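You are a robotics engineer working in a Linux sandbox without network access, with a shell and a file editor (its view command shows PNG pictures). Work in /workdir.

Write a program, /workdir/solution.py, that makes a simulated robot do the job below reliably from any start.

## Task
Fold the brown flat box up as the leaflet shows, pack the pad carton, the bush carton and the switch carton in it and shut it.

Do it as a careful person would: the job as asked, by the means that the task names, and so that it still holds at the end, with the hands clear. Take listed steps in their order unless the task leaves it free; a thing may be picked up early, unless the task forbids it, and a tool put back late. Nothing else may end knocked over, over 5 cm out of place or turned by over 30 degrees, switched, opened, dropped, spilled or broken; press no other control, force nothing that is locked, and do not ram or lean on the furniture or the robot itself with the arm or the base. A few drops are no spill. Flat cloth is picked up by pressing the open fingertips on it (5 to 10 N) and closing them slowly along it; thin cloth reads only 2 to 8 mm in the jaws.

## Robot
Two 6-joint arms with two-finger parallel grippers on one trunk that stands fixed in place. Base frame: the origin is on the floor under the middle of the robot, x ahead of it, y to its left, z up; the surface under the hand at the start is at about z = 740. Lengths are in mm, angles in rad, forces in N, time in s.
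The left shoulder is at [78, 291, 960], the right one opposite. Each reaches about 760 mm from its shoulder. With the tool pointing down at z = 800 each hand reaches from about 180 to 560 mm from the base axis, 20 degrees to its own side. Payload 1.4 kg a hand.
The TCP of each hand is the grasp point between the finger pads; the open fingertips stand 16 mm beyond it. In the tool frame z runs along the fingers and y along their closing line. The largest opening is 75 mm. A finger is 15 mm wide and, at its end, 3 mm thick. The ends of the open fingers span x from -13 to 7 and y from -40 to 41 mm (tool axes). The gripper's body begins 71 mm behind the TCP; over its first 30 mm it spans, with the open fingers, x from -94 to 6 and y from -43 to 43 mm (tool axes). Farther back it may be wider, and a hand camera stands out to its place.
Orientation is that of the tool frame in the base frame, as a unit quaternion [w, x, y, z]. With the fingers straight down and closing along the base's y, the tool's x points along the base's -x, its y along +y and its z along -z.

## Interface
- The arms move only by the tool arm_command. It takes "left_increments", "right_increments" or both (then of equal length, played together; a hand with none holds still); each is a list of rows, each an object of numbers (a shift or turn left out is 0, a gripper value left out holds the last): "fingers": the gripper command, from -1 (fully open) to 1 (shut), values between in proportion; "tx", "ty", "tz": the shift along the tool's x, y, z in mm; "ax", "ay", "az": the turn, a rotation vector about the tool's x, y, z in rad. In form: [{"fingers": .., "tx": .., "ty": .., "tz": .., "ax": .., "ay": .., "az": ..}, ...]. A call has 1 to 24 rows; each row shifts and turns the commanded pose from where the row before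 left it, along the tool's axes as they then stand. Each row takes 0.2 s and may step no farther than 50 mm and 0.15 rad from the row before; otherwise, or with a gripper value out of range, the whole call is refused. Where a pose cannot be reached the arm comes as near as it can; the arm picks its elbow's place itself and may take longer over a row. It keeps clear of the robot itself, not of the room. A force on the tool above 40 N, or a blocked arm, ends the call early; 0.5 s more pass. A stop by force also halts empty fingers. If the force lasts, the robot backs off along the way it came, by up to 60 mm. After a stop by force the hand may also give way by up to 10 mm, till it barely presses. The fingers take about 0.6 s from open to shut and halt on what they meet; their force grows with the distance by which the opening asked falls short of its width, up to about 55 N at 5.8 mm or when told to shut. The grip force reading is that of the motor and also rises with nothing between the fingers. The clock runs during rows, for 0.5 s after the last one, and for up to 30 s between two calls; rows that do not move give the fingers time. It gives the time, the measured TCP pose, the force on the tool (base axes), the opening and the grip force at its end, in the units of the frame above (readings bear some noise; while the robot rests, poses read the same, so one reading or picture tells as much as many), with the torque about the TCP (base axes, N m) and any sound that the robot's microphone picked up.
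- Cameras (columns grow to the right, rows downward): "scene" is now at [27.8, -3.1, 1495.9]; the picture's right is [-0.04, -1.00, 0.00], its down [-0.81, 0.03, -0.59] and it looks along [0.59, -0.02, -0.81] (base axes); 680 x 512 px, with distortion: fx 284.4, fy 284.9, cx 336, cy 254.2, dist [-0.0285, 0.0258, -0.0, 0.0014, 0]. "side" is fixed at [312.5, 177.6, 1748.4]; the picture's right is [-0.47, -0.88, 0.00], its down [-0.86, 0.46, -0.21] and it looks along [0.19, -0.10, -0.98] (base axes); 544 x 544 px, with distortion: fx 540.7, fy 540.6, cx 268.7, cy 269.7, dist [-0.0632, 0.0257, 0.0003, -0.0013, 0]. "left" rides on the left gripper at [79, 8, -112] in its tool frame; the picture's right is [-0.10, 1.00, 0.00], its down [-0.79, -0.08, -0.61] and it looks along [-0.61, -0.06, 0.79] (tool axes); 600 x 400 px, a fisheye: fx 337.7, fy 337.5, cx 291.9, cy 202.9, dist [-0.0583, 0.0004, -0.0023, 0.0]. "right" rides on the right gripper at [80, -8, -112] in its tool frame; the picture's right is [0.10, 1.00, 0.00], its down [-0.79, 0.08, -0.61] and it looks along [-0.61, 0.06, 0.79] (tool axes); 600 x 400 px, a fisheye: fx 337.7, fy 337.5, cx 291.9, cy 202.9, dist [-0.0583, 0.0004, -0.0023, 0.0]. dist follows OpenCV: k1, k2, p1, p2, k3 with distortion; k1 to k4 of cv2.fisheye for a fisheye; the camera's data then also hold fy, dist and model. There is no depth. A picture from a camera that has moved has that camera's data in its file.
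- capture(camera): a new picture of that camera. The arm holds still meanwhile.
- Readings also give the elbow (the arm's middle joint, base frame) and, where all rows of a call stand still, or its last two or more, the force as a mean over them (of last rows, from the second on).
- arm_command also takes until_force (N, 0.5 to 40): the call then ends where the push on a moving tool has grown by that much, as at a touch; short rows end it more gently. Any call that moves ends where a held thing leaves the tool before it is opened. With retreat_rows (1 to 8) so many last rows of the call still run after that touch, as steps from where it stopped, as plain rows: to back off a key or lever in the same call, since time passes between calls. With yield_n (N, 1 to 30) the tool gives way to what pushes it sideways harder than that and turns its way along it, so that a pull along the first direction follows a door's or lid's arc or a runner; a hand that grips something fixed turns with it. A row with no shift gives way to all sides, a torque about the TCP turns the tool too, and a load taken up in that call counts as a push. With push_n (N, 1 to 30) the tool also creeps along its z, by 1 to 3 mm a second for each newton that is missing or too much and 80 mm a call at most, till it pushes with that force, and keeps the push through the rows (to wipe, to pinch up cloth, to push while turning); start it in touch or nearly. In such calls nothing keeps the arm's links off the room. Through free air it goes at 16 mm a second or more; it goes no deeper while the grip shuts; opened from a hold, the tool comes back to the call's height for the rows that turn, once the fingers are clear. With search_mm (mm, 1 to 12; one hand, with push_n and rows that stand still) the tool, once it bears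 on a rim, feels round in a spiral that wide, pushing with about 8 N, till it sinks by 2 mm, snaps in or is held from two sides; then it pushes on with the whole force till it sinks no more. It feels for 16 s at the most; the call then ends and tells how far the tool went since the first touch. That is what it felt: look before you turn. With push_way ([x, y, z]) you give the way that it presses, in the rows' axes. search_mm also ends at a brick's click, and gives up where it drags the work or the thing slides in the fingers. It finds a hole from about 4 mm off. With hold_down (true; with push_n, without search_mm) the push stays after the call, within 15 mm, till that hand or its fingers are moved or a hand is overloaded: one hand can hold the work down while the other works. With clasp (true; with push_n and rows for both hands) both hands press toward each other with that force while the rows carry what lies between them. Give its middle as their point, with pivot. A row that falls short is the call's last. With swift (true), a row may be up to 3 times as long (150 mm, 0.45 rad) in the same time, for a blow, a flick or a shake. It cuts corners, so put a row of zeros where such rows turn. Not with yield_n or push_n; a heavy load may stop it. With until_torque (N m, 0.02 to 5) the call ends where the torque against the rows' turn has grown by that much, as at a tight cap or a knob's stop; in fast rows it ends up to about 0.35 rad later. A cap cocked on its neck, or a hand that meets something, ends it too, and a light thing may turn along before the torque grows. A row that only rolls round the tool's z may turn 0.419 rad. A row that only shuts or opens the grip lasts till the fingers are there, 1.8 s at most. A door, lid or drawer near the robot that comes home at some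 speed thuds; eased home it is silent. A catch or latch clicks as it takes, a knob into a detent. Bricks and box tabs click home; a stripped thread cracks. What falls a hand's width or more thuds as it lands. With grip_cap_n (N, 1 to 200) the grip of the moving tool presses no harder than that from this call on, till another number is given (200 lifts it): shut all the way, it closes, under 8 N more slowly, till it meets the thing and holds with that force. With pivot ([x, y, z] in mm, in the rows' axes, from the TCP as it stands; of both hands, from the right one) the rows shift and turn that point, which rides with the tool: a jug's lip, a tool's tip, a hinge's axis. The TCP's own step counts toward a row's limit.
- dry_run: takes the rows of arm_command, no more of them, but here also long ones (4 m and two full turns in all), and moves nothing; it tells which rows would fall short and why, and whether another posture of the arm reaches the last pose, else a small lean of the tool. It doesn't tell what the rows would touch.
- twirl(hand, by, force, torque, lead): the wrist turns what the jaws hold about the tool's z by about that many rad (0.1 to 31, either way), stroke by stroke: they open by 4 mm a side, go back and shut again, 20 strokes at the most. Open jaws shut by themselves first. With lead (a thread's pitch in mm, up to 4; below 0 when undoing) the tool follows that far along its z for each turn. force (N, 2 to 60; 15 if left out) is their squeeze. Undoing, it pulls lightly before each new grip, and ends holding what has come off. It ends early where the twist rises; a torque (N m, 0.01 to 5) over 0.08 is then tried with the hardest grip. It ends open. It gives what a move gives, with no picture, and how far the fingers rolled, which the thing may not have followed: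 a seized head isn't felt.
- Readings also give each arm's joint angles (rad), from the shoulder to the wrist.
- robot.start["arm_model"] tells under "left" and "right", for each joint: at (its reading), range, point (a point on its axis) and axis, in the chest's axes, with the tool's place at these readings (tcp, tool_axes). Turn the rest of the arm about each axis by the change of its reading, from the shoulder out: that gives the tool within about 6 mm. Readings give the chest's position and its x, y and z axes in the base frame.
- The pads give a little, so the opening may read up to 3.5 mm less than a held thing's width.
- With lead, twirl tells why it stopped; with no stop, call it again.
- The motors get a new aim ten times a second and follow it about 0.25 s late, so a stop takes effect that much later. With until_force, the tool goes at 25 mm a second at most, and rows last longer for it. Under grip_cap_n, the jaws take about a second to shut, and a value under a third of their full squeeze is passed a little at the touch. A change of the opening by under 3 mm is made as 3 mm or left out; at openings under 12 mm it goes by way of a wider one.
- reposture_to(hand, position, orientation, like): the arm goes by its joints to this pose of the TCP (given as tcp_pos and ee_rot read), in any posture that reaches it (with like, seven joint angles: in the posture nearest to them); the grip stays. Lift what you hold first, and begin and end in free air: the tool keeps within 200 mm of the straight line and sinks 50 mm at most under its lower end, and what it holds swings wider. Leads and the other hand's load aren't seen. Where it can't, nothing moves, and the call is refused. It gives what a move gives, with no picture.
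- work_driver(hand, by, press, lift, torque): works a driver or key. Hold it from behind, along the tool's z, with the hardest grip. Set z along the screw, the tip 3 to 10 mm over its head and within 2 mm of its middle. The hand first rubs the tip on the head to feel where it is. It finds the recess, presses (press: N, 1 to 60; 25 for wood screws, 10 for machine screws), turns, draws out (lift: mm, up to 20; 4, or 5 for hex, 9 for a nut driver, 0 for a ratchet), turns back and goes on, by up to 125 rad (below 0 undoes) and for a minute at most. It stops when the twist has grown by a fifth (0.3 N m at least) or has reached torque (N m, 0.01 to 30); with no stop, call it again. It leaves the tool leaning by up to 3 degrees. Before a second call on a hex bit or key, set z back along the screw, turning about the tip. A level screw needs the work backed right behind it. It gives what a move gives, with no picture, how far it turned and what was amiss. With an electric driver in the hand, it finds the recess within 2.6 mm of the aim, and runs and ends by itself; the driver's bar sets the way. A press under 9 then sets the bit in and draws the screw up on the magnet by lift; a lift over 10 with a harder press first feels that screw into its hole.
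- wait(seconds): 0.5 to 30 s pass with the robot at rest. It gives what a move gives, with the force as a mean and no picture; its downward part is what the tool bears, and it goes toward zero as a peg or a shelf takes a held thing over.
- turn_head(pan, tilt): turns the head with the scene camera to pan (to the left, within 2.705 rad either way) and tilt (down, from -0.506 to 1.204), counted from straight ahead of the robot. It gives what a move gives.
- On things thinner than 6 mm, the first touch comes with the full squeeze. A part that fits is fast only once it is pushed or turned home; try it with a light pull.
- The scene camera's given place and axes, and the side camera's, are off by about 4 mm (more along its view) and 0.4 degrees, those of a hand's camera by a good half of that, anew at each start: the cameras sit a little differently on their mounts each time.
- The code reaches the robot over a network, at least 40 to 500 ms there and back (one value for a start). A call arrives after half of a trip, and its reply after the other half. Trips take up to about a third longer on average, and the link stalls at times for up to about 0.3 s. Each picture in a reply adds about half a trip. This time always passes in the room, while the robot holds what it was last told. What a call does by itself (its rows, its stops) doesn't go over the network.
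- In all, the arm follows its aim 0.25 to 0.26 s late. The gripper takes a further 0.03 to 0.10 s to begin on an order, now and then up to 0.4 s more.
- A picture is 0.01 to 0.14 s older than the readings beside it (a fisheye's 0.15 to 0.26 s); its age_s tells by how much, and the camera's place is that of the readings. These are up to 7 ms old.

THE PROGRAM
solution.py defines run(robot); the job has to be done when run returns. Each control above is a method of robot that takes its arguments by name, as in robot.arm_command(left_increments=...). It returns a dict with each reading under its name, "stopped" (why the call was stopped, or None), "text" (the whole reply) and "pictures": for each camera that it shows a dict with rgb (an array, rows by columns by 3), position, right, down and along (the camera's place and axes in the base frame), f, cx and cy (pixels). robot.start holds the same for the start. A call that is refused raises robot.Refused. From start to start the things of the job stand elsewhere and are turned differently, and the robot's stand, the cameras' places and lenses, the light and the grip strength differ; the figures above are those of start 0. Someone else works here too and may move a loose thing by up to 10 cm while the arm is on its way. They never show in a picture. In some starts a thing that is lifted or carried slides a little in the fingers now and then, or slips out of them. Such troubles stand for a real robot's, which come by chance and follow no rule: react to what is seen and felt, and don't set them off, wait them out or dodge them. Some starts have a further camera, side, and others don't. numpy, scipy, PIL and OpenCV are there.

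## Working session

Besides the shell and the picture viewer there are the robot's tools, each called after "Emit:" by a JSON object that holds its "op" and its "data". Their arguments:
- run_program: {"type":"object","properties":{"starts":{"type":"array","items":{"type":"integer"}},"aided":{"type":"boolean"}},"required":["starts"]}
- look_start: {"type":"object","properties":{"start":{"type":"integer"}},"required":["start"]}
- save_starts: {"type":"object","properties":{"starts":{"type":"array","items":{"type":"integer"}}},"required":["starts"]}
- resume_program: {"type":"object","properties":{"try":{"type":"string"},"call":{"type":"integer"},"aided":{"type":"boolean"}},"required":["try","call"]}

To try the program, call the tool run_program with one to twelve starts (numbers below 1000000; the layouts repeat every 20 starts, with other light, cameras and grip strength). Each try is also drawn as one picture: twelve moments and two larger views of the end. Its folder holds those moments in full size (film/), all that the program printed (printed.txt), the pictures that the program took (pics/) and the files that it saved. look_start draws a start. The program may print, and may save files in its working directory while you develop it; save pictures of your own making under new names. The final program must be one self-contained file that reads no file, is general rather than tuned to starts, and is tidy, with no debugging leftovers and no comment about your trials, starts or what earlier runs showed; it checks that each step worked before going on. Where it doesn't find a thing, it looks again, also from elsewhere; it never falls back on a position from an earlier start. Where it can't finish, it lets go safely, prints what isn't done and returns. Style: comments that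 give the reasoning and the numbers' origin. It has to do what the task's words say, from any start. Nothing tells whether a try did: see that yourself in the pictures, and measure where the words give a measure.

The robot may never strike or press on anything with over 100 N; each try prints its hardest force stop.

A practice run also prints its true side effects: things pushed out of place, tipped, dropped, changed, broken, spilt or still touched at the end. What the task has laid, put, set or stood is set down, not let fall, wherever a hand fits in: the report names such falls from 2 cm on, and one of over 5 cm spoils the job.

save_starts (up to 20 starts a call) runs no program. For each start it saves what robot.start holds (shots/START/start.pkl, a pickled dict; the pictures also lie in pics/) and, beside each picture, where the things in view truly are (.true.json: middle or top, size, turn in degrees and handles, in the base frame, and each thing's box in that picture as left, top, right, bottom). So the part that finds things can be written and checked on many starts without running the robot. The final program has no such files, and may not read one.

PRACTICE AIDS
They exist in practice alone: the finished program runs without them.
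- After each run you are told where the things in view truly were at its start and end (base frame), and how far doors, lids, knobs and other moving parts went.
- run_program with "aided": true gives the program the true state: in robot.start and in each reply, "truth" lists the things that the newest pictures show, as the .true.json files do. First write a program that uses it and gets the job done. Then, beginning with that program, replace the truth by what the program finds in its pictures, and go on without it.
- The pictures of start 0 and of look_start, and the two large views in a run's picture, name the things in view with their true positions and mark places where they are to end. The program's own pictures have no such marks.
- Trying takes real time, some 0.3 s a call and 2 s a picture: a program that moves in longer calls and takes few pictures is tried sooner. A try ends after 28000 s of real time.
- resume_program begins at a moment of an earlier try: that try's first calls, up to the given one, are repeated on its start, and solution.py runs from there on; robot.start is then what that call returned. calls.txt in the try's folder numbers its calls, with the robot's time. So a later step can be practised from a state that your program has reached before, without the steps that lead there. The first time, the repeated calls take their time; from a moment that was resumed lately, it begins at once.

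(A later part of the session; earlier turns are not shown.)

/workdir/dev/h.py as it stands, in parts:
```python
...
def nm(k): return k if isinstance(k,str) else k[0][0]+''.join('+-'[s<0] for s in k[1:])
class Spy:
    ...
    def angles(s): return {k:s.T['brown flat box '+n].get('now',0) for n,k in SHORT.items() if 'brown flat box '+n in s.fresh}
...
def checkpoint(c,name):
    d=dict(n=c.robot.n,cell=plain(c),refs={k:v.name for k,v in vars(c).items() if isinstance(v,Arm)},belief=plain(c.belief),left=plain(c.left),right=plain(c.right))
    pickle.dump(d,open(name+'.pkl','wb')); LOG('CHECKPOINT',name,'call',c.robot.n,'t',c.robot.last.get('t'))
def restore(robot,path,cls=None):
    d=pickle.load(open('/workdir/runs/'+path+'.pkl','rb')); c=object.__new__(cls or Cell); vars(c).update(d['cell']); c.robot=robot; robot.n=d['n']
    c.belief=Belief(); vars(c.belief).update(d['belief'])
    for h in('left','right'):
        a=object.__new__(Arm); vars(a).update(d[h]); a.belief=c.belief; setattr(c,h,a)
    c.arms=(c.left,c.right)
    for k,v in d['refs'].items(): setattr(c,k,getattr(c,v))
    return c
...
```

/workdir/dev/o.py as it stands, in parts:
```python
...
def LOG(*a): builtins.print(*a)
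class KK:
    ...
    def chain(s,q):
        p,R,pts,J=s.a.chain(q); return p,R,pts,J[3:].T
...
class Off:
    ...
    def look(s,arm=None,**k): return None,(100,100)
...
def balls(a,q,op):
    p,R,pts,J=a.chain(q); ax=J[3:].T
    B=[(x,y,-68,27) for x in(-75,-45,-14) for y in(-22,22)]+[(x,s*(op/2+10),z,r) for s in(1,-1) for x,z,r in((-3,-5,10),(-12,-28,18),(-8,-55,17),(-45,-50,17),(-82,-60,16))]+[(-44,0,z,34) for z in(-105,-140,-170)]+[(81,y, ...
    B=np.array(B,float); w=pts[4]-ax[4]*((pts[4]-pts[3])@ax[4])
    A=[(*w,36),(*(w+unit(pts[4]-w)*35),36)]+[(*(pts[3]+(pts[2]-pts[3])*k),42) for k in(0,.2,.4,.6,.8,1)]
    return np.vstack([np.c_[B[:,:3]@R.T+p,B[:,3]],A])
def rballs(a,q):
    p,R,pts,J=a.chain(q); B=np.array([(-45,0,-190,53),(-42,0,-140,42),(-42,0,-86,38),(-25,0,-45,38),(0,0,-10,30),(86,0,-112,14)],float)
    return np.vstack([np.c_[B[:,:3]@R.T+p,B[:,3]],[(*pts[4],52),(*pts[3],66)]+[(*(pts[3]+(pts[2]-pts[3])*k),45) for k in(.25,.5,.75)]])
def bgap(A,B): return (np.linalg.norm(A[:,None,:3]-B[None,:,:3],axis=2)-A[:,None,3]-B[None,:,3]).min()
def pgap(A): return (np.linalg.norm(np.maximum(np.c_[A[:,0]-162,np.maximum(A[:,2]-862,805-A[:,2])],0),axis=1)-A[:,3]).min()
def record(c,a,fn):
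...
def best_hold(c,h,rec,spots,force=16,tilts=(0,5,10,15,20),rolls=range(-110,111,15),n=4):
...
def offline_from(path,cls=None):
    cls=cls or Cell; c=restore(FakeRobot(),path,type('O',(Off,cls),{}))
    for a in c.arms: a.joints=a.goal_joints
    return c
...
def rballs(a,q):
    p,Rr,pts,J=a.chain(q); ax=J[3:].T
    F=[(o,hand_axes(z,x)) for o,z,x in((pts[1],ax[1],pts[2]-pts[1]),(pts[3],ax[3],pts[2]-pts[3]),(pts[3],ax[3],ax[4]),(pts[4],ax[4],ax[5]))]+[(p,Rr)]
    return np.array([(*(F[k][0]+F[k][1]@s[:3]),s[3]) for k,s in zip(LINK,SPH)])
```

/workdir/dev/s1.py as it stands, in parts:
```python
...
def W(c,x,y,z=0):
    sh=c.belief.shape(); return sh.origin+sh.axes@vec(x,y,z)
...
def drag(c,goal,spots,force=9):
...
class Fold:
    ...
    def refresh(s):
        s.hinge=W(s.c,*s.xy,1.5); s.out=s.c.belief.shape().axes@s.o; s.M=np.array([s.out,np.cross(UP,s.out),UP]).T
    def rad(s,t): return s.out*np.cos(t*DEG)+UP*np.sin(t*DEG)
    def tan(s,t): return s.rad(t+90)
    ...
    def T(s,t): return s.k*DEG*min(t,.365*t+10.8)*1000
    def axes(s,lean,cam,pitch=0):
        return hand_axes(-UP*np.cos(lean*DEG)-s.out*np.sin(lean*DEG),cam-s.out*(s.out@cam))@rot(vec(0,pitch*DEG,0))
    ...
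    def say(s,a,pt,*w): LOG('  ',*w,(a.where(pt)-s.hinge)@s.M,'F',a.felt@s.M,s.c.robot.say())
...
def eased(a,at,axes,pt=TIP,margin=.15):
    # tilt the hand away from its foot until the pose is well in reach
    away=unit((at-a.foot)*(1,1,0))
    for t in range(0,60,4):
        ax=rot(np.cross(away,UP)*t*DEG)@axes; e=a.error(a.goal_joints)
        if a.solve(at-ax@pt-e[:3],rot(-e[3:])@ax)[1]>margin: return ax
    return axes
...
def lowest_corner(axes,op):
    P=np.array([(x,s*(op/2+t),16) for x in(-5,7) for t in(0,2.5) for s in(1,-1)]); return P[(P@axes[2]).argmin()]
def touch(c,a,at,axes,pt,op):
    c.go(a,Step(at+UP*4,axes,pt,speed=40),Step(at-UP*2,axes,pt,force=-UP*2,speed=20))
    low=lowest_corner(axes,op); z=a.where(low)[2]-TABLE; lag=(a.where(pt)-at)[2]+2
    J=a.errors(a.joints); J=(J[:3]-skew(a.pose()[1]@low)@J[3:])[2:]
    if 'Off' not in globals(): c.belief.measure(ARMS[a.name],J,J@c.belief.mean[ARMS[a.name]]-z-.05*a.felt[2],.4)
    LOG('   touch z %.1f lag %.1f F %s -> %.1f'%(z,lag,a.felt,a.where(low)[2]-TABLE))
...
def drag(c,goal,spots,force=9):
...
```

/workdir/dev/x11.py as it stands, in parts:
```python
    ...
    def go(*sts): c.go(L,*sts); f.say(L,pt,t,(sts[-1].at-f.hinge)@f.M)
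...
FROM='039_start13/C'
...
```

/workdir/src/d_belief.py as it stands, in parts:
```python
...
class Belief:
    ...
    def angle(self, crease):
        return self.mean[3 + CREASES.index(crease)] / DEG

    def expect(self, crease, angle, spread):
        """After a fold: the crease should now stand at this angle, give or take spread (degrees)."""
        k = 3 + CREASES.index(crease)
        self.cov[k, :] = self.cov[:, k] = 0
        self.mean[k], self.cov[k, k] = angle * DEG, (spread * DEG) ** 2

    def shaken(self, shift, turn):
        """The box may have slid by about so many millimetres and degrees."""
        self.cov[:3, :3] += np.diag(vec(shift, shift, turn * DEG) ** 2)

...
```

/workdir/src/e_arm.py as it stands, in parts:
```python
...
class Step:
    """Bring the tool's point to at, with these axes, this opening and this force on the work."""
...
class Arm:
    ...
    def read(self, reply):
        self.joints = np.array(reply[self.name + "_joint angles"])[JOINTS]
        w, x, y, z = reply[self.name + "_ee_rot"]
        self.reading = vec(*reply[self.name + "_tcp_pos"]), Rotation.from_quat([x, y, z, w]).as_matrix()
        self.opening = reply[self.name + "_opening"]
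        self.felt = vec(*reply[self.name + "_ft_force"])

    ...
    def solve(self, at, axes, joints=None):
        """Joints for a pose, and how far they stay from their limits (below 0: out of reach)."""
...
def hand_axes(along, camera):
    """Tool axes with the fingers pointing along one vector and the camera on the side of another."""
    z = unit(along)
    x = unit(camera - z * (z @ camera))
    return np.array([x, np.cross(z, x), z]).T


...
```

```bash
cd /workdir && cat dev/h.py dev/o.py dev/chk.sh dev/last.sh dev/x10.py dev/x5.py; cat dev/sh.py
```

```text
# dev harness: logging, truth, checkpoints
import glob, pickle, json, sys, time, os
for _f in sorted(glob.glob('/workdir/src/*.py')): exec(compile(open(_f).read(),_f,'exec'))
np.set_printoptions(suppress=True,precision=1,linewidth=200)
_log=open('log.txt','w')
def LOG(*a): print(*a,file=_log,flush=True)
SHORT={'front wall':'front','wall top':'top','inner wall':'inner','back wall':'back','lid':'lid','lid flap':'flap','right side':('side',1),'left side':('side',-1),'right lid wing':('wing',1),'left lid wing':('wing',-1),
 'right back ear':('ear',1,1),'right front ear':('ear',1,-1),'left back ear':('ear',-1,1),'left front ear':('ear',-1,-1)}
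def nm(k): return k if isinstance(k,str) else k[0][0]+''.join('+-'[s<0] for s in k[1:])
class Spy:
    def __init__(s,r): s.r=r; s.start=r.start; s.Refused=r.Refused; s.n=0; s.last=r.start; s.T={}; s.note(r.start)
    def note(s,rep):
        s.last=rep
        for t in rep.get('truth',[]): s.T[t['name']]=t
        s.fresh={t['name'] for t in rep.get('truth',[])}
    def __getattr__(s,k):
        f=getattr(s.r,k)
        def g(**kw):
            s.n+=1; rep=f(**kw)
            if k!='dry_run':
                s.note(rep)
                for l in rep['text'].split('\n'):
                    if any(w in l for w in('sound','short','stopped','reach')): LOG('   !',s.n,l[:200])
            return rep
        return g
    def angles(s): return {k:s.T['brown flat box '+n].get('now',0) for n,k in SHORT.items() if 'brown flat box '+n in s.fresh}
    def box(s):
        t=s.T.get('brown flat box'); return None if t is None else vec(*t['centre'][:2],t['yaw'])
    def say(s):
        t=s.T.get('brown flat box',{})
        return ('#%d '%s.n)+('box %s %s t%s '%([int(v) for v in t['centre']],t['yaw'],t['tilt']) if t else '')+' '.join('%s=%.0f'%(nm(k),v) for k,v in s.angles().items() if abs(v)>.6)
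def plain(o): return {k:v for k,v in vars(o).items() if not isinstance(v,(Belief,Arm,Spy,Cell)) and k not in('arms','robot') and not callable(v)}
def checkpoint(c,name):
    d=dict(n=c.robot.n,cell=plain(c),refs={k:v.name for k,v in vars(c).items() if isinstance(v,Arm)},belief=plain(c.belief),left=plain(c.left),right=plain(c.right))
    pickle.dump(d,open(name+'.pkl','wb')); LOG('CHECKPOINT',name,'call',c.robot.n,'t',c.robot.last.get('t'))
def restore(robot,path,cls=None):
    d=pickle.load(open('/workdir/runs/'+path+'.pkl','rb')); c=object.__new__(cls or Cell); vars(c).update(d['cell']); c.robot=robot; robot.n=d['n']
    c.belief=Belief(); vars(c.belief).update(d['belief'])
    for h in('left','right'):
        a=object.__new__(Arm); vars(a).update(d[h]); a.belief=c.belief; setattr(c,h,a)
    c.arms=(c.left,c.right)
    for k,v in d['refs'].items(): setattr(c,k,getattr(c,v))
    return c
def overlay(pic,shape):
    im=pic.rgb.copy()
    for u in silhouette(shape,pic)[2]:
        if np.abs(u).max()<2000: cv2.circle(im,(int(round(u[0])),int(round(u[1]))),1,(255,0,0),-1)
    return im
def save(name,im): cv2.imwrite(name+'.png',im[...,::-1])
# offline: runs skills with an ideal robot and reports clearances
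import os; os.makedirs('/tmp/o',exist_ok=True); os.chdir('/tmp/o')
exec(open('/workdir/dev/h.py').read())
V=vec; rv=rot; D2R=DEG
exec(open('/workdir/dev/geo.py').read())
from PIL import Image
import builtins
def LOG(*a): builtins.print(*a)
class KK:
    def __init__(s,a): s.a=a
    def chain(s,q):
        p,R,pts,J=s.a.chain(q); return p,R,pts,J[3:].T
def parts(a,q,op): p,R=a.chain(q)[:2]; return hand_parts(p,R,op,KK(a),q)
HULLS={n:Hull([(x,y,z) for x,y in PANELS[n][3] for z in(-1.5,1.5)],nm(n)) for n in NAMES}
def boxp(sh): return [(HULLS[n],t,R) for n,(t,R) in sh.frames.items()]
class FakeRobot:
    n=0; last={}
    def say(s): return ''
    def angles(s): return {}
class Off:
    verbose=True; frames=[]; leaf=560
    def move(s,paths,**o):
        worst={}
        def note(k,g):
            if k not in worst or g[0]<worst[k][0]: worst[k]=g
        for steps in zip(*paths.values()):
            for a,st in zip(paths,steps):
                try: a.plan(st)
                except Trouble as e: LOG('   UNREACHABLE',e); raise
                if st.opening is not None: a.opening=st.opening
                a.joints=a.goal_joints; a.reading=a.chain(a.joints)[:2]
                q=a.commanded_joints; note('lim',(round(min((q-a.limits[:,0]).min(),(a.limits[:,1]-q).min()),2),a.name[0]))
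                note('lead',(-round(np.linalg.norm(a.command[0]-a.reading[0])),a.name[0]))
            P={a:parts(a,a.goal_joints,a.opening) for a in s.arms}; Q={a:parts(a,a.commanded_joints,a.opening) for a in s.arms}
            note('hands',gap(P[s.left],P[s.right],60)); note('cmd',(round(bgap(rballs(s.left,s.left.commanded_joints),rballs(s.right,s.right.commanded_joints))),))
            for a in paths:
                note('plate',min(gap(Q[a],PLATE),gap(P[a],PLATE))); z=lowest([h for h in P[a] if h[0].name[:3]!='tip']); note('table',(round(z[0]-740),z[1]))
                note('box',gap([h for h in P[a] if h[0].name[:3]!='tip'],boxp(s.belief.shape()),30))
                note('xmax',(-round(max(((h.v@R.T+p)@vec(1,0,-.25)).max()+185 for h,p,R in P[a])),))
        Off.frames.append([(P[s.left],(90,90,200)),(P[s.right],(90,170,90)),(boxp(s.belief.shape()),(200,160,110)),(PLATE,(80,80,80))])
        if s.verbose: LOG('  ',len(Off.frames)-1,sys._getframe(1).f_code.co_name if sys._getframe(1).f_code.co_name!='go' else sys._getframe(2).f_code.co_name,' '.join(k+':'+','.join(str(x) for x in v if x!='') for k,v in worst.items() if not (k in('hands','cmd') and v[0]>=60 or k=='plate' and v[0]>=40 or k=='box' and v[0]>=30 or k=='table' and v[0]>20 or k=='lim' and v[0]>.3 or k=='lead' and v[0]>-40 or k=='xmax' and v[0]>-520)))
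    def look(s,arm=None,**k): return None,(100,100)
    def pause(s,*a,**k): pass
def offline(box,cls=None,mirror=False):
    cls=cls or Cell; r=FakeRobot(); r.start=pickle.load(open('/workdir/shots/13/start.pkl','rb'))
    c=type('O',(Off,cls),{})(r); c.belief.mean[:3]=box[0],box[1],box[2]*DEG
    for a in c.arms:
        a.joints=a.solve(vec(300,420*a.side,935),hand_axes(-UP,vec(-1,0,0)))[0]; a.reading=a.chain(a.joints)[:2]; a.restart()
    return c
def show(ids,eyes=((0,0,1),(0.01,1,.1)),at=(370,30,790),scale=.9):
    ims=[[render(Off.frames[i],vec(*at)+1000*vec(*e),vec(*at),(440,400),scale) for i in ids] for e in eyes]
    Image.fromarray(np.vstack([np.hstack(r) for r in ims])).save('/workdir/pics/m.png')
def balls(a,q,op):
    p,R,pts,J=a.chain(q); ax=J[3:].T
    B=[(x,y,-68,27) for x in(-75,-45,-14) for y in(-22,22)]+[(x,s*(op/2+10),z,r) for s in(1,-1) for x,z,r in((-3,-5,10),(-12,-28,18),(-8,-55,17),(-45,-50,17),(-82,-60,16))]+[(-44,0,z,34) for z in(-105,-140,-170)]+[(81,y,-116,26) for y in(-8,8)]+[(35,0,-107,14)]
    B=np.array(B,float); w=pts[4]-ax[4]*((pts[4]-pts[3])@ax[4])
    A=[(*w,36),(*(w+unit(pts[4]-w)*35),36)]+[(*(pts[3]+(pts[2]-pts[3])*k),42) for k in(0,.2,.4,.6,.8,1)]
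    return np.vstack([np.c_[B[:,:3]@R.T+p,B[:,3]],A])
def rballs(a,q):
    p,R,pts,J=a.chain(q); B=np.array([(-45,0,-190,53),(-42,0,-140,42),(-42,0,-86,38),(-25,0,-45,38),(0,0,-10,30),(86,0,-112,14)],float)
    return np.vstack([np.c_[B[:,:3]@R.T+p,B[:,3]],[(*pts[4],52),(*pts[3],66)]+[(*(pts[3]+(pts[2]-pts[3])*k),45) for k in(.25,.5,.75)]])
def bgap(A,B): return (np.linalg.norm(A[:,None,:3]-B[None,:,:3],axis=2)-A[:,None,3]-B[None,:,3]).min()
def pgap(A): return (np.linalg.norm(np.maximum(np.c_[A[:,0]-162,np.maximum(A[:,2]-862,805-A[:,2])],0),axis=1)-A[:,3]).min()
def record(c,a,fn):
    # runs fn, gives the worker's true and commanded balls
    out=[]; plan=a.plan
    def spy(st):
        r=plan(st); op=a.opening if st.opening is None else st.opening; out.append((balls(a,a.goal_joints,op),rballs(a,a.commanded_joints))); return r
    a.plan=spy; v=Off.verbose; Off.verbose=False
    try: fn()
    finally: del a.plan; Off.verbose=v
    return np.vstack([o[0] for o in out]),np.vstack([o[1] for o in out])
def best_hold(c,h,rec,spots,force=16,tilts=(0,5,10,15,20),rolls=range(-110,111,15),n=4):
    res=[]
    for x,y in spots:
        at=W(c,x,y,3); best=[]
        for t in tilts:
            for r in rolls:
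                ax=easy_axes(h,at,t,r); q,m=h.solve(at-ax@TIP,ax)
                if m<.1: continue
                F=-UP*force; ql=q+h.chain(q)[3].T@(np.r_[F,np.cross(ax@TIP,F)]/1000)/STIFFNESS
                if min((ql-h.limits[:,0]).min(),(h.limits[:,1]-ql).min())<.05: continue
                A,B=balls(h,q,0),balls(h,ql,0); g=(bgap(A,rec[0]),bgap(rballs(h,ql),rec[1]),pgap(B))
                best.append((round(min(g)),t,r,[round(v) for v in g]))
        if best: res.append(((x,y),sorted(best)[::-1][:2]))
    for r in res: LOG(r)
def offline_from(path,cls=None):
    cls=cls or Cell; c=restore(FakeRobot(),path,type('O',(Off,cls),{}))
    for a in c.arms: a.joints=a.goal_joints
    return c
LINK,SPH=pickle.load(open('/workdir/dev/spheres.pkl','rb'))
def rballs(a,q):
    p,Rr,pts,J=a.chain(q); ax=J[3:].T
    F=[(o,hand_axes(z,x)) for o,z,x in((pts[1],ax[1],pts[2]-pts[1]),(pts[3],ax[3],pts[2]-pts[3]),(pts[3],ax[3],ax[4]),(pts[4],ax[4],ax[5]))]+[(p,Rr)]
    return np.array([(*(F[k][0]+F[k][1]@s[:3]),s[3]) for k,s in zip(LINK,SPH)])
# usage: chk.sh xN [extra python] -- offline check from the checkpoint FROM named in dev/xN.py; prints only tight spots
python3 -c "
exec(open('/workdir/dev/o.py').read()); exec(open('/workdir/dev/$1.py').read())
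Off.picture=lambda *a:0; FakeRobot.box=lambda s:0
c=offline_from(FROM); body(c); $2" 2>&1 | grep -E "(plate|cmd|hands|table|box):(-|[0-9]([., ]|$)|1[0-2]([., ]|$))|lim:(-|0.0)|UNRE|^T|Error|File|xmax:-5[5-9]|xmax:-6|^>" | cut -c1-130 | head -${N:-14}
echo "exec(open('/workdir/dev/$1.py').read())" > /workdir/solution.py
d=$(ls -d /workdir/runs/* | tail -1); echo $d; cut -c1-${W:-170} $d/log.txt
if 'Off' not in globals(): exec(open('/workdir/dev/h.py').read())
exec(open('/workdir/dev/s1.py').read())
ON='Off' not in globals()
def sync(c,*ks):
    for k in ks:
        if k in c.robot.angles(): c.belief.expect(k,c.robot.angles()[k],2)
def swing(c,L,f,axes,pt,r,H,top):
    c.go(L,*[Step(f.at(r-t*.03,t),axes,pt,force=-f.rad(t)*H+f.tan(t)*(1+f.T(t)/r),speed=200) for t in (2,5,10,16,22,28,34,top)]); f.say(L,pt,top)
    c.go(L,*[Step(f.at(r-t*.03,t),axes,pt,force=-f.rad(t)*H+f.tan(t)*(.3+f.T(top)/r*max(0,t-11)/27),speed=200) for t in (30,20,12,6,2)]); f.say(L,pt,'down')
    up=f.at(r+5,1)+UP*60; c.go(L,Step(f.at(r+6,1),axes,pt,speed=60),Step(up,eased(L,up,axes,pt),pt))
def B(c):
    L,R=c.arms
    at=W(c,113,20,3); hx=hand_axes(-UP,vec(0,-1,0))@rot(vec(0,-8*DEG,0)); hover(c,R,at,hx)
    f=Fold(c,101.5,-20,(-1,0),.6); axes=f.axes(6,vec(0,1,0),-25); pt=f.pad(axes,55,6)+vec(0,0,1); H=4.5; r=253.9
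    dz=((pt-lowest_corner(axes,55))@axes[2])*UP; e=f.at(r,0)+f.out*6
    c.go(L,Step(e+UP*70,axes,pt,55,speed=230),Step(e+UP*12,axes,pt)); c.belief.shaken(3,1); c.look(L); f.refresh(); e=f.at(r,0)+dz
    touch(c,L,e+f.out*5,axes,pt,55); ha=press(c,R,at,hx,18)
    c.go(L,Step(e,axes,pt,force=-f.out*(H+1)-UP*2,speed=20)); f.say(L,pt,'H')
    swing(c,L,f,axes,pt,r,H,40); unhold(c,R,ha); f.say(L,pt,'rest'); c.belief.expect(('side',1),12,3); sync(c,('side',1))
def C(c):
    L,R=c.arms; t0=c.belief.angle(('side',1))
    drag(c,vec(385,30,np.pi),{L:(0,-155),R:(0,275)}); c.look(L); c.look(R); LOG(c.robot.say(),c.belief.mean[:2])
    at=W(c,-115,50,3); ha=hold(c,R,at,easy_axes(R,at,6,85),12)
    f=Fold(c,-101.5,-45,(1,0),.6); axes=f.axes(8,vec(0,1,0),-25); pt=f.pad(axes,50,4); e=f.at(253,0)+UP*2
    c.go(L,Step(e+f.out*8+UP*70,axes,pt,50,speed=230),Step(e+f.out*8+UP*15,axes,pt)); c.belief.shaken(3,1); c.look(L); f.refresh(); e=f.at(252,0)+UP*2.5
    c.go(L,Step(e+f.out*8,axes,pt,speed=40),Step(e,axes,pt,force=-f.out*3,speed=30)); f.say(L,pt,'H')
    swing(c,L,f,axes,pt,252,3,38); unhold(c,R,ha); f.say(L,pt,'rest'); c.belief.expect(('side',-1),12,3); sync(c,('side',1),('side',-1))
def N(c):
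    L,R=c.arms; t0=c.belief.angle(('side',1))
    at=W(c,-40,60,3); ha=hold(c,R,at,easy_axes(R,at,2,-5),18)
    f=Fold(c,101.5,-42,(1,0),.6); axes=f.axes(8,vec(0,1,0),-25); pt=f.pad(axes,45,4); e=f.at(52,0)+UP*2.5
    c.go(L,Step(e+f.out*7+UP*70,axes,pt,45,speed=230),Step(e+f.out*7+UP*15,axes,pt)); c.belief.shaken(3,1); c.look(L); f.refresh()
    d=f.at(51,t0)[2]-e[2]; e=f.at(52,0)+UP*2.5; c.go(L,Step(e+f.out*7,axes,pt,speed=40))
    def both(st):
        c.move({L:[st],R:[Step(*ha,force=-UP*18-.3*st.force*(1,1,0),speed=200)]}); f.say(L,pt,t,(st.at-f.hinge)@f.M)
    for t in (t0,20,35,50,65,80):
        eps=25-max(0,t-30)*.4; T=f.T(t) if t>t0 else 90
        both(Step(f.at(51,t)-axes[:,2]*-np.interp(t,(30,80),(d,11)),axes,pt,force=T/51/np.sin((t+eps)*DEG)*f.rad(180-eps),speed=100))
    for t in (95,110,125,140,152):
        both(Step(f.at(40,t),axes,pt,force=f.T(t)/40*f.tan(t),speed=100))
    c.move({L:[Step(f.at(41,t),axes,pt,force=f.T(152)/40*f.tan(t)*max(0,t-90)/62,speed=100) for t in (135,120,105,90,70)],R:[Step(*ha,force=-UP*18)]*5})
    c.go(L,Step(f.at(42,70)+f.out*5+UP*50,axes,pt)); unhold(c,R,ha); f.say(L,pt,'rest'); c.belief.expect(('side',1),88,3); sync(c,('side',1))
def body(c):
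    for s in (C,N):
        s(c)
        if ON: checkpoint(c,s.__name__)
FROM='037_start13/B'
def run(robot):
    c=restore(Spy(robot),FROM); body(c)
exec(open('/workdir/dev/h.py').read()); exec(open('/workdir/dev/s1.py').read())
def row(a,p,q):
    (p0,R0),(p1,R1)=p,q; return dict(zip(("tx","ty","tz","ax","ay","az"),np.r_[R0.T@(p1-p0),rotvec(R0.T@R1)].tolist()))
def run(robot):
    robot=Spy(robot); c=Cell(robot); b=c.belief; L,R=c.arms
    c.move({a:[Step(vec(300,420*a.side,950),DOWN,opening=75,speed=230)] for a in c.arms})
    pic=c.picture('scene'); place,score=find_blank(pic); b.mean[:3]=place; b.observe(pic,HEAD,np.kron(np.eye(2),pic.axes),pic.position)
    for a in c.arms:
        for (x,y,z),tilt,roll in (((260,130,880),0,0),((330,170,830),15,80),((400,40,820),20,-30),((300,-60,830),20,-90),((430,110,800),0,90),((300,60,790),10,30),((380,200,800),-10,0)):
            at=vec(x,y*a.side,z)+vec(0,b.mean[1],0)*.5
            c.go(a,Step(at,easy_axes(a,at,tilt,roll),speed=230)); before=a.where(); pic,fit=c.look(a)
            LOG(a.name,'corr',a.where()-before,fit,b.mean[ARMS[a.name]][6:9])
        park(c,a)
    for k in range(2):
        drag(c,vec(400,30,np.pi),{L:(0,-95),R:(0,150)}); c.look(L); c.look(R); LOG(robot.say(),b.mean[:2],b.mean[2]/DEG)
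    park(c); checkpoint(c,'placed')
    rng=np.random.default_rng(0); D=[]
    while len(D)<110:
        p=vec(rng.uniform(270,450),rng.uniform(-120,0),rng.uniform(730,800)); Rr=easy_axes(R,p,rng.uniform(0,25),rng.uniform(-100,100))
        d=rot(UP*rng.uniform(-1.6,1.6))@vec(0,1,0); q=p+d*300+UP*rng.uniform(-30,50); Rl=easy_axes(L,p+d*150,rng.uniform(-5,25),rng.uniform(-100,100))@rot(vec(rng.uniform(-.3,.3),0,0))
        P=[q-d*12*i for i in range(22)]
        if R.solve(p,Rr)[1]<.1 or min(L.solve(P[i],Rl)[1] for i in(0,10,21))<.1 or min(q[0],P[-1][0])<255: continue
        lr=[{},row(L,L.command,(P[0],Rl))]+[row(L,(P[i],Rl),(P[i+1],Rl)) for i in range(21)]; rr=[row(R,R.command,(p,Rr))]+[{}]*22
        try: D.append((p,Rr,P,Rl,robot.dry_run(left_increments=lr,right_increments=rr)['text']))
        except robot.Refused as e: LOG(e); break
    pickle.dump(D,open('dry.pkl','wb')); LOG(D[0][-1][:600])
import sys,glob,numpy as np,cv2
from PIL import Image
cols,sc=int(sys.argv[1]),float(sys.argv[2]); ims=[np.array(Image.open(f).convert('RGB')) for f in sys.argv[3:]]
h=max(i.shape[0] for i in ims); w=max(i.shape[1] for i in ims); M=np.zeros((h*((len(ims)+cols-1)//cols),w*cols,3),'u1')
for k,i in enumerate(ims):
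    i=i.copy(); cv2.putText(i,sys.argv[3+k].split('/')[-1][:-4],(4,22),0,.8,(255,255,0),2); M[k//cols*h:k//cols*h+i.shape[0],k%cols*w:k%cols*w+i.shape[1]]=i
Image.fromarray(cv2.resize(M,None,fx=sc,fy=sc,interpolation=cv2.INTER_AREA)).save('/workdir/pics/m.png')
```

View /workdir/start0/pics/000_scene.png

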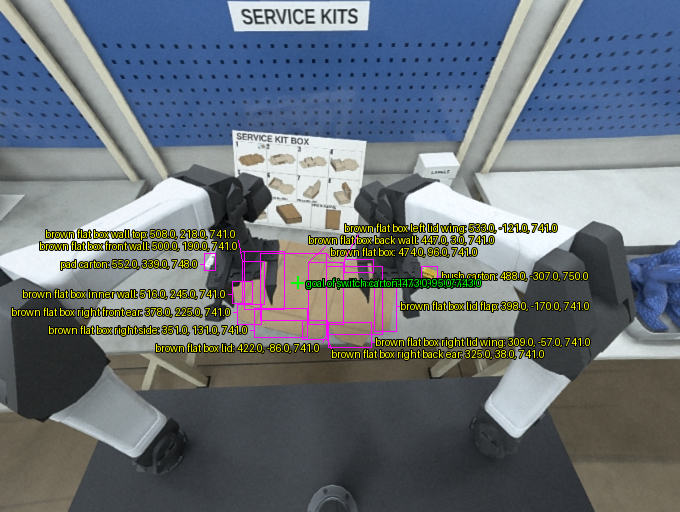

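```bash
cd /workdir && cat > /tmp/q.py <<'E'
exec(open('/workdir/dev/o.py').read()); exec(open('/workdir/dev/x11.py').read())
Off.verbose=False
c=offline_from(FROM); L,R=c.arms
c.belief.mean[:3]=345,30,np.pi; c.belief.expect(('side',1),88,2)
def work(y,pitch,op2):
    f=Fold(c,-101.5,y,(-1,0),.31); axes=f.axes(7,vec(0,1,0),pitch); pt=f.pad(axes,50,4); d=2; t0=8
    for t in (t0,20,35,50,65,80):
        eps=25-max(0,t-30)*.4; T=f.T(t) if t>t0 else 80
        c.go(L,Step(f.at(51,t)+axes[:,2]*np.interp(t,(25,70),(d,15)),axes,pt,50,force=T/np.interp(t,(65,80),(51,45))/np.sin((t+eps)*DEG)*f.rad(180-eps),speed=100))
    for t in (95,110,125,140,152):
        c.go(L,Step(f.at(37,t),axes,f.pad(axes,op2,4),op2,force=f.T(t)/37*f.tan(t),speed=100))
for y,p in((-35,-25),(-50,-25),(-50,-35)):
    try: rec=record(c,L,lambda:work(y,p,50))
    except Trouble as e: print(y,p,e); continue
    print('>',y,p); best_hold(c,R,rec,[(x,yy) for x in(-60,-20,20,60) for yy in(62,95)],16,tilts=(0,8,16,24),rolls=range(-110,111,20))
E
time python3 /tmp/q.py
```

```text
> -35 -25
((-60, 62), [(28, 24, -70, [28, 39, 66]), (21, 24, -50, [21, 24, 60])])
((-60, 95), [(49, 24, -50, [49, 57, 58]), (46, 24, -70, [46, 72, 65])])
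((-20, 62), [(37, 24, -90, [37, 55, 41]), (28, 24, -70, [29, 41, 28])])
((-20, 95), [(48, 16, -70, [50, 53, 48]), (42, 24, -90, [58, 88, 42])])
((20, 62), [(40, 16, -110, [44, 53, 40]), (26, 24, 70, [39, 29, 26])])
((20, 95), [(43, 8, -90, [55, 45, 43]), (42, 16, -110, [56, 85, 42])])
((60, 62), [(21, 16, 50, [46, 29, 21]), (17, 24, 30, [35, 40, 17])])
((60, 95), [(40, 0, -110, [63, 40, 40]), (26, 16, 30, [32, 26, 26])])
> -50 -25
((-60, 62), [(41, 24, -70, [41, 54, 66]), (34, 24, -50, [34, 39, 60])])
((-60, 95), [(58, 24, -50, [63, 73, 58]), (57, 24, -70, [57, 88, 65])])
((-20, 62), [(41, 24, -90, [50, 70, 41]), (39, 16, -90, [39, 46, 60])])
((-20, 95), [(49, 8, -70, [57, 49, 70]), (48, 16, -70, [64, 69, 48])])
((20, 62), [(40, 16, -110, [56, 68, 40]), (38, 8, -110, [43, 38, 59])])
((20, 95), [(43, 8, -90, [68, 60, 43]), (43, 8, -110, [43, 72, 62])])
((60, 62), [(21, 16, 50, [51, 32, 21]), (20, 0, -110, [46, 20, 36])])
((60, 95), [(40, 0, -110, [72, 54, 40]), (26, 16, 30, [39, 36, 26])])
> -50 -35
((-60, 62), [(55, 24, -70, [55, 71, 66]), (54, 24, -50, [54, 55, 60])])
((-60, 95), [(69, 16, -50, [76, 69, 80]), (65, 24, -70, [73, 104, 65])])
((-20, 62), [(48, 16, -70, [53, 50, 48]), (47, 16, -90, [47, 64, 60])])
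((-20, 95), [(64, 8, -70, [71, 64, 70]), (61, 16, -90, [61, 98, 62])])
((20, 62), [(45, 8, -110, [45, 55, 59]), (41, 8, -90, [58, 42, 41])])
((20, 95), [(54, 0, -90, [63, 54, 64]), (53, 8, -110, [53, 88, 62])])
((60, 62), [(36, 0, -110, [60, 38, 36]), (29, 16, 30, [38, 29, 33])])
((60, 95), [(40, 0, -110, [78, 70, 40]), (29, 8, 50, [59, 29, 39])])
real	0m5.337s
user	0m5.073s
sys	0m0.137s
```

```bash
cd /workdir && cat >> dev/o.py <<'E'
def stance(a,yaw,pitch):
    return hand_axes(-UP,rot(UP*yaw*DEG)@vec(1,0,0))@rot(vec(0,pitch*DEG,0))
def best_stance(c,h,rec,spots,force=16,pitches=(-25,-15,0,15,25),yaws=range(0,360,15),op=70):
    for x,y in spots:
        at=W(c,x,y,3); best=[]
        for t in pitches:
            for r in yaws:
                ax=stance(h,r,t); q,m=h.solve(at-ax@TIP,ax)
                if m<.1: continue
                F=-UP*force; ql=q+h.chain(q)[3].T@(np.r_[F,np.cross(ax@TIP,F)]/1000)/STIFFNESS
                if min((ql-h.limits[:,0]).min(),(h.limits[:,1]-ql).min())<.05: continue
                A,B=balls(h,q,op),balls(h,ql,op); g=(bgap(A,rec[0]),bgap(rballs(h,ql),rec[1]),pgap(B))
                best.append((round(min(g)),r,t,[round(v) for v in g]))
        if best: LOG((x,y),sorted(best)[::-1][:3])
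E
cat > /tmp/q.py <<'E'
exec(open('/workdir/dev/o.py').read()); exec(open('/workdir/dev/x11.py').read())
Off.verbose=False
c=offline_from(FROM); L,R=c.arms
def work(sx,y,pitch,op2):
    f=Fold(c,101.5*sx,y,(sx,0),.31); axes=f.axes(7,vec(0,1,0),pitch); pt=f.pad(axes,50,4); d=2; t0=8
    for t in (t0,20,35,50,65,80):
        eps=25-max(0,t-30)*.4; T=f.T(t) if t>t0 else 80
        c.go(L,Step(f.at(51,t)+axes[:,2]*np.interp(t,(25,70),(d,15)),axes,pt,50,force=T/np.interp(t,(65,80),(51,45))/np.sin((t+eps)*DEG)*f.rad(180-eps),speed=100))
    for t in (95,110,125,140,152):
        c.go(L,Step(f.at(37,t),axes,f.pad(axes,op2,4),op2,force=f.T(t)/37*f.tan(t),speed=100))
for sx,cx in((-1,345),(-1,365),(1,365),(1,385)):
  c.belief.mean[:3]=cx,30,np.pi
  for y,p in((-25,-35),):
    try: rec=record(c,L,lambda:work(sx,y,p,50))
    except Trouble as e: print(y,p,e); continue
    print('>',sx,cx,y,p); best_stance(c,R,rec,[(x,yy) for x in((-10,40) if sx<0 else (-70,-30,10)) for yy in(30,60)],16)
E
time python3 /tmp/q.py
```

```text
> -1 345 -25 -35
(-10, 30) [(-7, 120, 15, [-7, 2, 122]), (-8, 135, 15, [-1, -8, 118]), (-9, 150, 25, [-9, -4, 140])]
(-10, 60) [(10, 345, 25, [10, 25, 32]), (8, 150, 25, [8, 28, 142]), (5, 330, 25, [5, 19, 48])]
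(40, 30) [(28, 120, 25, [28, 40, 86]), (23, 105, 25, [23, 38, 76]), (16, 315, 25, [16, 37, 22])]
(40, 60) [(40, 135, 25, [40, 44, 89]), (40, 120, 15, [40, 44, 74]), (35, 120, 25, [35, 54, 87])]
> -1 365 -25 -35
(-10, 30) [(-6, 135, 15, [-1, -6, 138]), (-7, 120, 15, [-7, 0, 141]), (-9, 150, 25, [-9, -2, 160])]
(-10, 60) [(10, 345, 25, [10, 23, 50]), (8, 150, 25, [8, 29, 162]), (6, 150, 15, [15, 6, 138])]
(40, 30) [(31, 105, 15, [31, 31, 89]), (28, 120, 25, [28, 39, 105]), (23, 105, 25, [23, 37, 94])]
(40, 60) [(40, 135, 25, [40, 46, 108]), (40, 120, 15, [40, 45, 93]), (36, 120, 25, [36, 53, 107])]
> 1 365 -25 -35
(-70, 30) [(41, 105, 25, [41, 50, 200]), (38, 120, 25, [38, 47, 197]), (37, 135, 25, [37, 47, 166])]
(-70, 60) [(49, 105, 25, [49, 62, 201]), (48, 135, 25, [48, 60, 180]), (48, 120, 25, [48, 60, 206])]
(-30, 30) [(3, 105, 25, [3, 22, 161]), (1, 150, 25, [1, 19, 163]), (1, 120, 25, [1, 18, 174])]
(-30, 60) [(22, 210, 0, [22, 37, 125]), (22, 195, 0, [22, 48, 118]), (18, 225, 0, [18, 26, 136])]
(10, 30) [(-15, 210, 0, [-15, -12, 86]), (-17, 195, -15, [-17, -17, 35]), (-19, 195, 0, [-19, -1, 79])]
(10, 60) [(11, 195, 0, [11, 17, 79]), (7, 195, 15, [7, 47, 124]), (5, 210, 15, [5, 25, 127])]
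> 1 385 -25 -35
(-70, 30) [(41, 105, 25, [41, 51, 204]), (38, 120, 25, [38, 48, 185]), (34, 105, 15, [35, 34, 204])]
(-70, 60) [(49, 105, 25, [49, 63, 211]), (47, 210, 0, [47, 63, 155]), (47, 135, 25, [47, 61, 161])]
(-30, 30) [(3, 105, 25, [3, 23, 180]), (1, 120, 25, [1, 19, 194]), (0, 210, 0, [0, 19, 145])]
(-30, 60) [(22, 210, 0, [22, 37, 145]), (22, 195, 0, [22, 48, 138]), (18, 225, 0, [18, 26, 155])]
(10, 30) [(-15, 210, 0, [-15, -11, 105]), (-19, 195, 0, [-19, 0, 99]), (-20, 195, -15, [-18, -20, 54])]
(10, 60) [(11, 195, 0, [11, 15, 99]), (7, 195, 15, [7, 47, 144]), (5, 210, 15, [5, 25, 144])]
real	0m16.746s
user	0m16.315s
sys	0m0.200s
```

```bash
cd /workdir && cat > dev/s2.py <<'E'
if 'Off' not in globals(): exec(open('/workdir/dev/h.py').read())
exec(open('/workdir/dev/s1.py').read())
ON='Off' not in globals()
def sync(c,*ks):
    for k in ks:
        if k in c.robot.angles(): c.belief.expect(k,c.robot.angles()[k],2)
def bel(c): return 'belief %s '%np.r_[c.belief.mean[:2],c.belief.mean[2]/DEG]+' '.join('%s=%.0f'%(nm(k),c.belief.angle(k)) for k in CREASES if abs(c.belief.angle(k))>2)
def stance(a,yaw,pitch):
    return hand_axes(-UP,rot(UP*yaw*DEG)@vec(1,0,0))@rot(vec(0,pitch*DEG,0))
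def hover(c,a,at,axes,op=0,pt=TIP):
    up=at-axes[:,2]*90; c.go(a,Step(up,eased(a,up,axes,pt),pt,opening=op,speed=230),Step(at+UP*8,axes,pt))
def press(c,a,at,axes,force,pt=TIP): c.go(a,Step(at,axes,pt,speed=30),Step(at,axes,pt,force=-UP*force,speed=60)); return at,axes
def low_pt(axes,op,side):
    x=7 if axes[2,0]<0 else -5
    return vec(x,side*op/2,16)
E
cat > dev/x12.py <<'E'
exec(open('/workdir/dev/s2.py').read())
def flick(c,L,f,axes,op,r,H,top,holder):
    pt=low_pt(axes,op,np.sign(axes[:,1]@f.out))
    dz=((pt-lowest_corner(axes,op))@axes[2])*UP; e=f.at(r,0)+f.out*6; up=e+UP*70
    c.go(L,Step(up,eased(L,up,axes,pt),pt,op,speed=230),Step(e+UP*12,axes,pt)); c.belief.shaken(3,1); c.look(L); f.refresh(); e=f.at(r,0)+dz
    touch(c,L,e+f.out*5,axes,pt,op); ha=holder()
    c.go(L,Step(e,axes,pt,force=-f.out*(H+1)-UP*2,speed=20)); f.say(L,pt,'H')
    for ts in ((3,8),(15,22),(30,38,top)):
        c.go(L,*[Step(f.at(r-t*.03,t),axes,pt,force=-f.rad(t)*H+f.tan(t)*(.5+f.T(t)/r),speed=200) for t in ts]); f.say(L,pt,ts[-1],(f.at(r,ts[-1])-f.hinge)@f.M)
    c.go(L,*[Step(f.at(r-t*.03,t),axes,pt,force=-f.rad(t)*h+f.tan(t)*f.T(top)/r*max(0,t-18)/27,speed=200) for t,h in ((35,H),(25,H*.7),(18,H*.3))],Step(f.at(r+6,18),axes,pt,speed=60)); f.say(L,pt,'down')
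    return pt,ha
def raise_side(c,L,f,axes,pt,t0):
    def go(*sts): c.go(L,*sts); f.say(L,pt,t,(sts[-1].at-f.hinge)@f.M)
    c.go(L,Step(f.at(51,t0)+f.out*7+axes[:,2]*12,axes,pt,speed=40))
    for t in (t0,35,50,65,80):
        eps=25-max(0,t-30)*.4; T=f.T(t) if t>t0 else 80
        go(Step(f.at(51,t)+axes[:,2]*np.interp(t,(25,70),(12,15)),axes,pt,force=T/np.interp(t,(65,80),(51,45))/np.sin((t+eps)*DEG)*f.rad(180-eps),speed=100))
    for t in (95,110,125,140,152):
        go(Step(f.at(37,t),axes,pt,force=f.T(t)/37*f.tan(t),speed=100))
    c.go(L,*[Step(f.at(38,t),axes,pt,force=f.T(152)/37*f.tan(t)*max(0,t-90)/62,speed=100) for t in (135,120,105,90,70)],Step(f.at(42,70)+f.out*5+UP*50,axes,pt))
def side(c,sx):
    L,R=c.arms; key=('side',sx)
    at=W(c,-48*sx,42,3); hx=stance(R,110,18); hp=vec(7,0,16); hover(c,R,at,hx,50,hp)
    f=Fold(c,101.5*sx,-28,(sx,0),.31); axes=f.axes(6,vec(0,1,0),-30)
    pt,ha=flick(c,L,f,axes,50,50.9,7,45,lambda:press(c,R,at,hx,16,hp))
    if ON and c.robot.angles()[key]<10: raise SystemExit
    raise_side(c,L,f,axes,pt,18); f.say(L,pt,'rest')
    c.go(R,Step(at,hx,hp,speed=60),Step(at+UP*15,hx,hp,speed=60),Step(at-hx[:,2]*90,hx,hp))
    c.belief.expect(key,85,12); c.belief.shaken(6,1.5); LOG(c.look(L)[1],c.look(R)[1],bel(c),c.robot.say())
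def body(c):
    for sx in (-1,1):
        side(c,sx)
        if ON: checkpoint(c,'s%d'%sx)
FROM='035_start13/far'
def run(robot):
    c=restore(Spy(robot),FROM)
    try: body(c)
    except SystemExit: pass
E
N=30 sh dev/chk.sh x12
```

```text
   22 hover hands:-2.4,body,cam cmd:20 box:-7.9,mid+,e-+
   23 flick plate:-3.1,tail-,plate box:27.3,mid-,s+
   24 touch plate:-5.8,tail-,plate box:16.0,mid-,s+
   25 press lead:-79,r table:19,mid+ box:-9.3,mid+,e-+
   26 flick lead:-60,l plate:3.0,tail-,plate box:17.0,mid-,s+
   27 flick lead:-61,l plate:2.9,tail-,plate box:18.7,mid-,s+
   28 flick lead:-61,l plate:6.3,tail-,plate box:27.6,mid-,s+
   29 flick lead:-58,l plate:12.9,tail-,plate
   30 flick lead:-40,l plate:1.1,tail-,plate box:29.7,mid-,s+
   31 raise_side plate:-0.3,tail-,plate box:21.4,mid-,s+
   32 go plate:6.0,tail-,plate box:21.1,mid-,s+
   43 side hands:57.9,mid+,cam table:19,mid+ box:-9.3,mid+,e-+
```

```bash
cd /workdir && python3 - <<'E'
s=open('dev/x12.py').read()
s=s.replace("at=W(c,-48*sx,42,3)","at=W(c,-36*sx,45,3)")
s=s.replace("        side(c,sx)\n","        if sx>0: L,R=c.arms; drag(c,vec(385,30,np.pi),{L:(0,-155),R:(0,275)}); c.look(L); c.look(R)\n        side(c,sx)\n")
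open('dev/x12.py','w').write(s)
E
N=30 sh dev/chk.sh x12
```

```text
   25 hover hands:49.6,body,cam box:-3.3,tail+,e-+
   28 press lead:-81,r table:19,mid+ box:-8.4,tail+,e-+
   43 go hands:12.7,tail+,cam cmd:42
   44 go hands:8.8,tail+,cam cmd:34
   46 side hands:51.9,tip+,cam table:19,mid+ box:-8.4,tail+,e-+
```

```bash
cd /workdir && sed -i 's/hx=stance(R,110,18)/hx=stance(R,110 if sx<0 else 88,18)/; s/at=W(c,-36\*sx,45,3)/at=W(c,-42*sx,47,3)/' dev/x12.py && N=30 sh dev/chk.sh x12
```

```text
   25 hover lim:0.03,r hands:42.5,body,cam box:12.2,mid+,e-+
   28 press lim:0.02,r lead:-94,r table:16,mid+ box:9.9,mid+,e-+
   46 side lim:0.03,r table:16,mid+ box:9.9,mid+,e-+
```

Emit:
{"op": "resume_program", "data": {"try": "035_start13", "call": 52, "aided": true}}

```text
start 13: the program ran to its end; ended at 110 s after 10 calls; force stops 0; side effects: kit box is still touched; picture: runs/040_start13/film.png
truly, at the start (base frame, mm): brown flat box middle [374.0, 34.0, 741.0], turned 172.0 degrees; pad carton middle [377.0, 341.0, 748.0], turned -11.0 degrees; brown flat box inside top [374.0, 32.0, 743.0], turned 172.0 degrees; bush carton middle [601.0, -307.0, 750.0], turned 54.0 degrees; switch carton middle [410.0, -372.0, 751.0], turned -56.0 degrees; brown flat box lid flap middle [335.0, -240.0, 741.0], turned to 0.0 degrees (shut 90.0, open 0.0); brown flat box lid middle [348.0, -153.0, 741.0], turned to -0.0 degrees (shut 90.0, open 0.0); brown flat box right side middle [248.0, 52.0, 741.0], turned to 0.0 degrees (shut 90.0, open 0.0); brown flat box right lid wing middle [232.0, -140.0, 741.0], turned to 0.0 degrees (shut 90.0, open 0.0); brown flat box right front ear middle [262.0, 148.0, 741.0], turned to -0.0 degrees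 (shut 90.0, open 0.0); brown flat box left lid wing middle [462.0, -173.0, 741.0], turned to 0.0 degrees (shut 90.0, open 0.0); brown flat box right back ear middle [235.0, -44.0, 741.0], turned to 0.0 degrees (shut 90.0, open 0.0); brown flat box back wall middle [360.0, -62.0, 741.0], turned to -0.0 degrees (shut 90.0, open 0.0); brown flat box front wall middle [388.0, 130.0, 741.0], turned to -0.0 degrees (shut 90.0, open 0.0); brown flat box wall top middle [392.0, 159.0, 741.0], turned to -0.0 degrees (shut 90.0, open 0.0); brown flat box inner wall middle [396.0, 187.0, 741.0], turned to -0.0 degrees (shut 90.0, open 0.0)
truly, at the end (base frame, mm): brown flat box middle [351.0, 31.0, 741.0], turned -179.0 degrees; pad carton middle [377.0, 341.0, 748.0], turned -11.0 degrees; brown flat box inside top [352.0, 30.0, 743.0], turned -179.0 degrees; bush carton middle [601.0, -307.0, 750.0], turned 54.0 degrees; switch carton middle [410.0, -372.0, 751.0], turned -56.0 degrees; brown flat box left side middle [479.0, 34.0, 742.0], turned to 0.7 degrees (shut 90.0, open 0.0); brown flat box back wall middle [353.0, -66.0, 741.0], turned to 0.1 degrees (shut 90.0, open 0.0); brown flat box left front ear middle [477.0, 131.0, 742.0], turned to 0.0 degrees (shut 90.0, open 0.0); brown flat box right back ear middle [226.0, -67.0, 742.0], turned to 0.1 degrees (shut 90.0, open 0.0); brown flat box right side middle [224.0, 29.0, 742.0], turned to 0.1 degrees (shut 90.0, open 0.0); brown flat box left back ear middle [480.0, -63.0, 742.0], turned to 0.1 degrees (shut 90.0, open 0.0); brown flat box lid middle [355.0, -158.0, 742.0], turned to -0.1 degrees (shut 90.0, open 0.0); brown flat box right lid wing middle [239.0, -163.0, 742.0], turned to 0.2 degrees (shut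 90.0, open 0.0); brown flat box front wall middle [350.0, 129.0, 742.0], turned to -0.0 degrees (shut 90.0, open 0.0); brown flat box right front ear middle [223.0, 127.0, 742.0], turned to 0.0 degrees (shut 90.0, open 0.0); brown flat box wall top middle [349.0, 158.0, 742.0], turned to -0.1 degrees (shut 90.0, open 0.0)
truly, parts that move: brown flat box lid flap turns from 90 (shut) to 0 (open) degrees: 0 at the start, 0 to 0 on the way, -0 at the end; brown flat box lid turns from 90 (shut) to 0 (open) degrees: -0 at the start, -0.1 to -0 on the way, -0.1 at the end; brown flat box right side turns from 90 (shut) to 0 (open) degrees: 0 at the start, 0 to 0.1 on the way, 0.1 at the end; brown flat box right lid wing turns from 90 (shut) to 0 (open) degrees: 0 at the start, 0 to 0.2 on the way, 0.2 at the end; brown flat box right front ear turns from 90 (shut) to 0 (open) degrees: -0 at the start, -0 to -0 on the way, 0 at the end; brown flat box left lid wing turns from 90 (shut) to 0 (open) degrees: 0 at the start, 0 to 0.2 on the way, 0.2 at the end; brown flat box right back ear turns from 90 (shut) to 0 (open) degrees: 0 at the start, 0 to 0.1 on the way, 0.1 at the end; brown flat box back wall turns from 90 (shut) to 0 (open) degrees: -0 at the start, -0 to 0.1 on the way, 0.1 at the end
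```

```bash
cd /workdir && sh dev/last.sh
```

```text
/workdir/runs/040_start13
   touch z -1.6 lag 0.5 F [-0.6  1.   5.4] -> -0.4
   H [45.3  1.6 -2.1] F [6.3 1.9 4.5] #58 box [360, 28, 741] 178.0 t0 
   8 [50.6  0.   5.6] [46.1  1.8 -0.7] F [ 8.   1.3 -1.2] #59 box [360, 28, 741] 178.0 t0 
   22 [47.8 -0.  17.7] [43.8  3.5  5.9] F [10.3  0.  -2.4] #60 box [359, 28, 741] 179.0 t0 s-=8
   45 [37.1 -0.  34.9] [33.4 12.2 12.9] F [10.4  1.9 -1.8] #61 box [352, 31, 741] -179.0 t0 s-=16
   down [55.7  2.6 16.8] F [-4.7  1.1 -0.1] #62 box [351, 31, 741] -179.0 t0 s-=1
```

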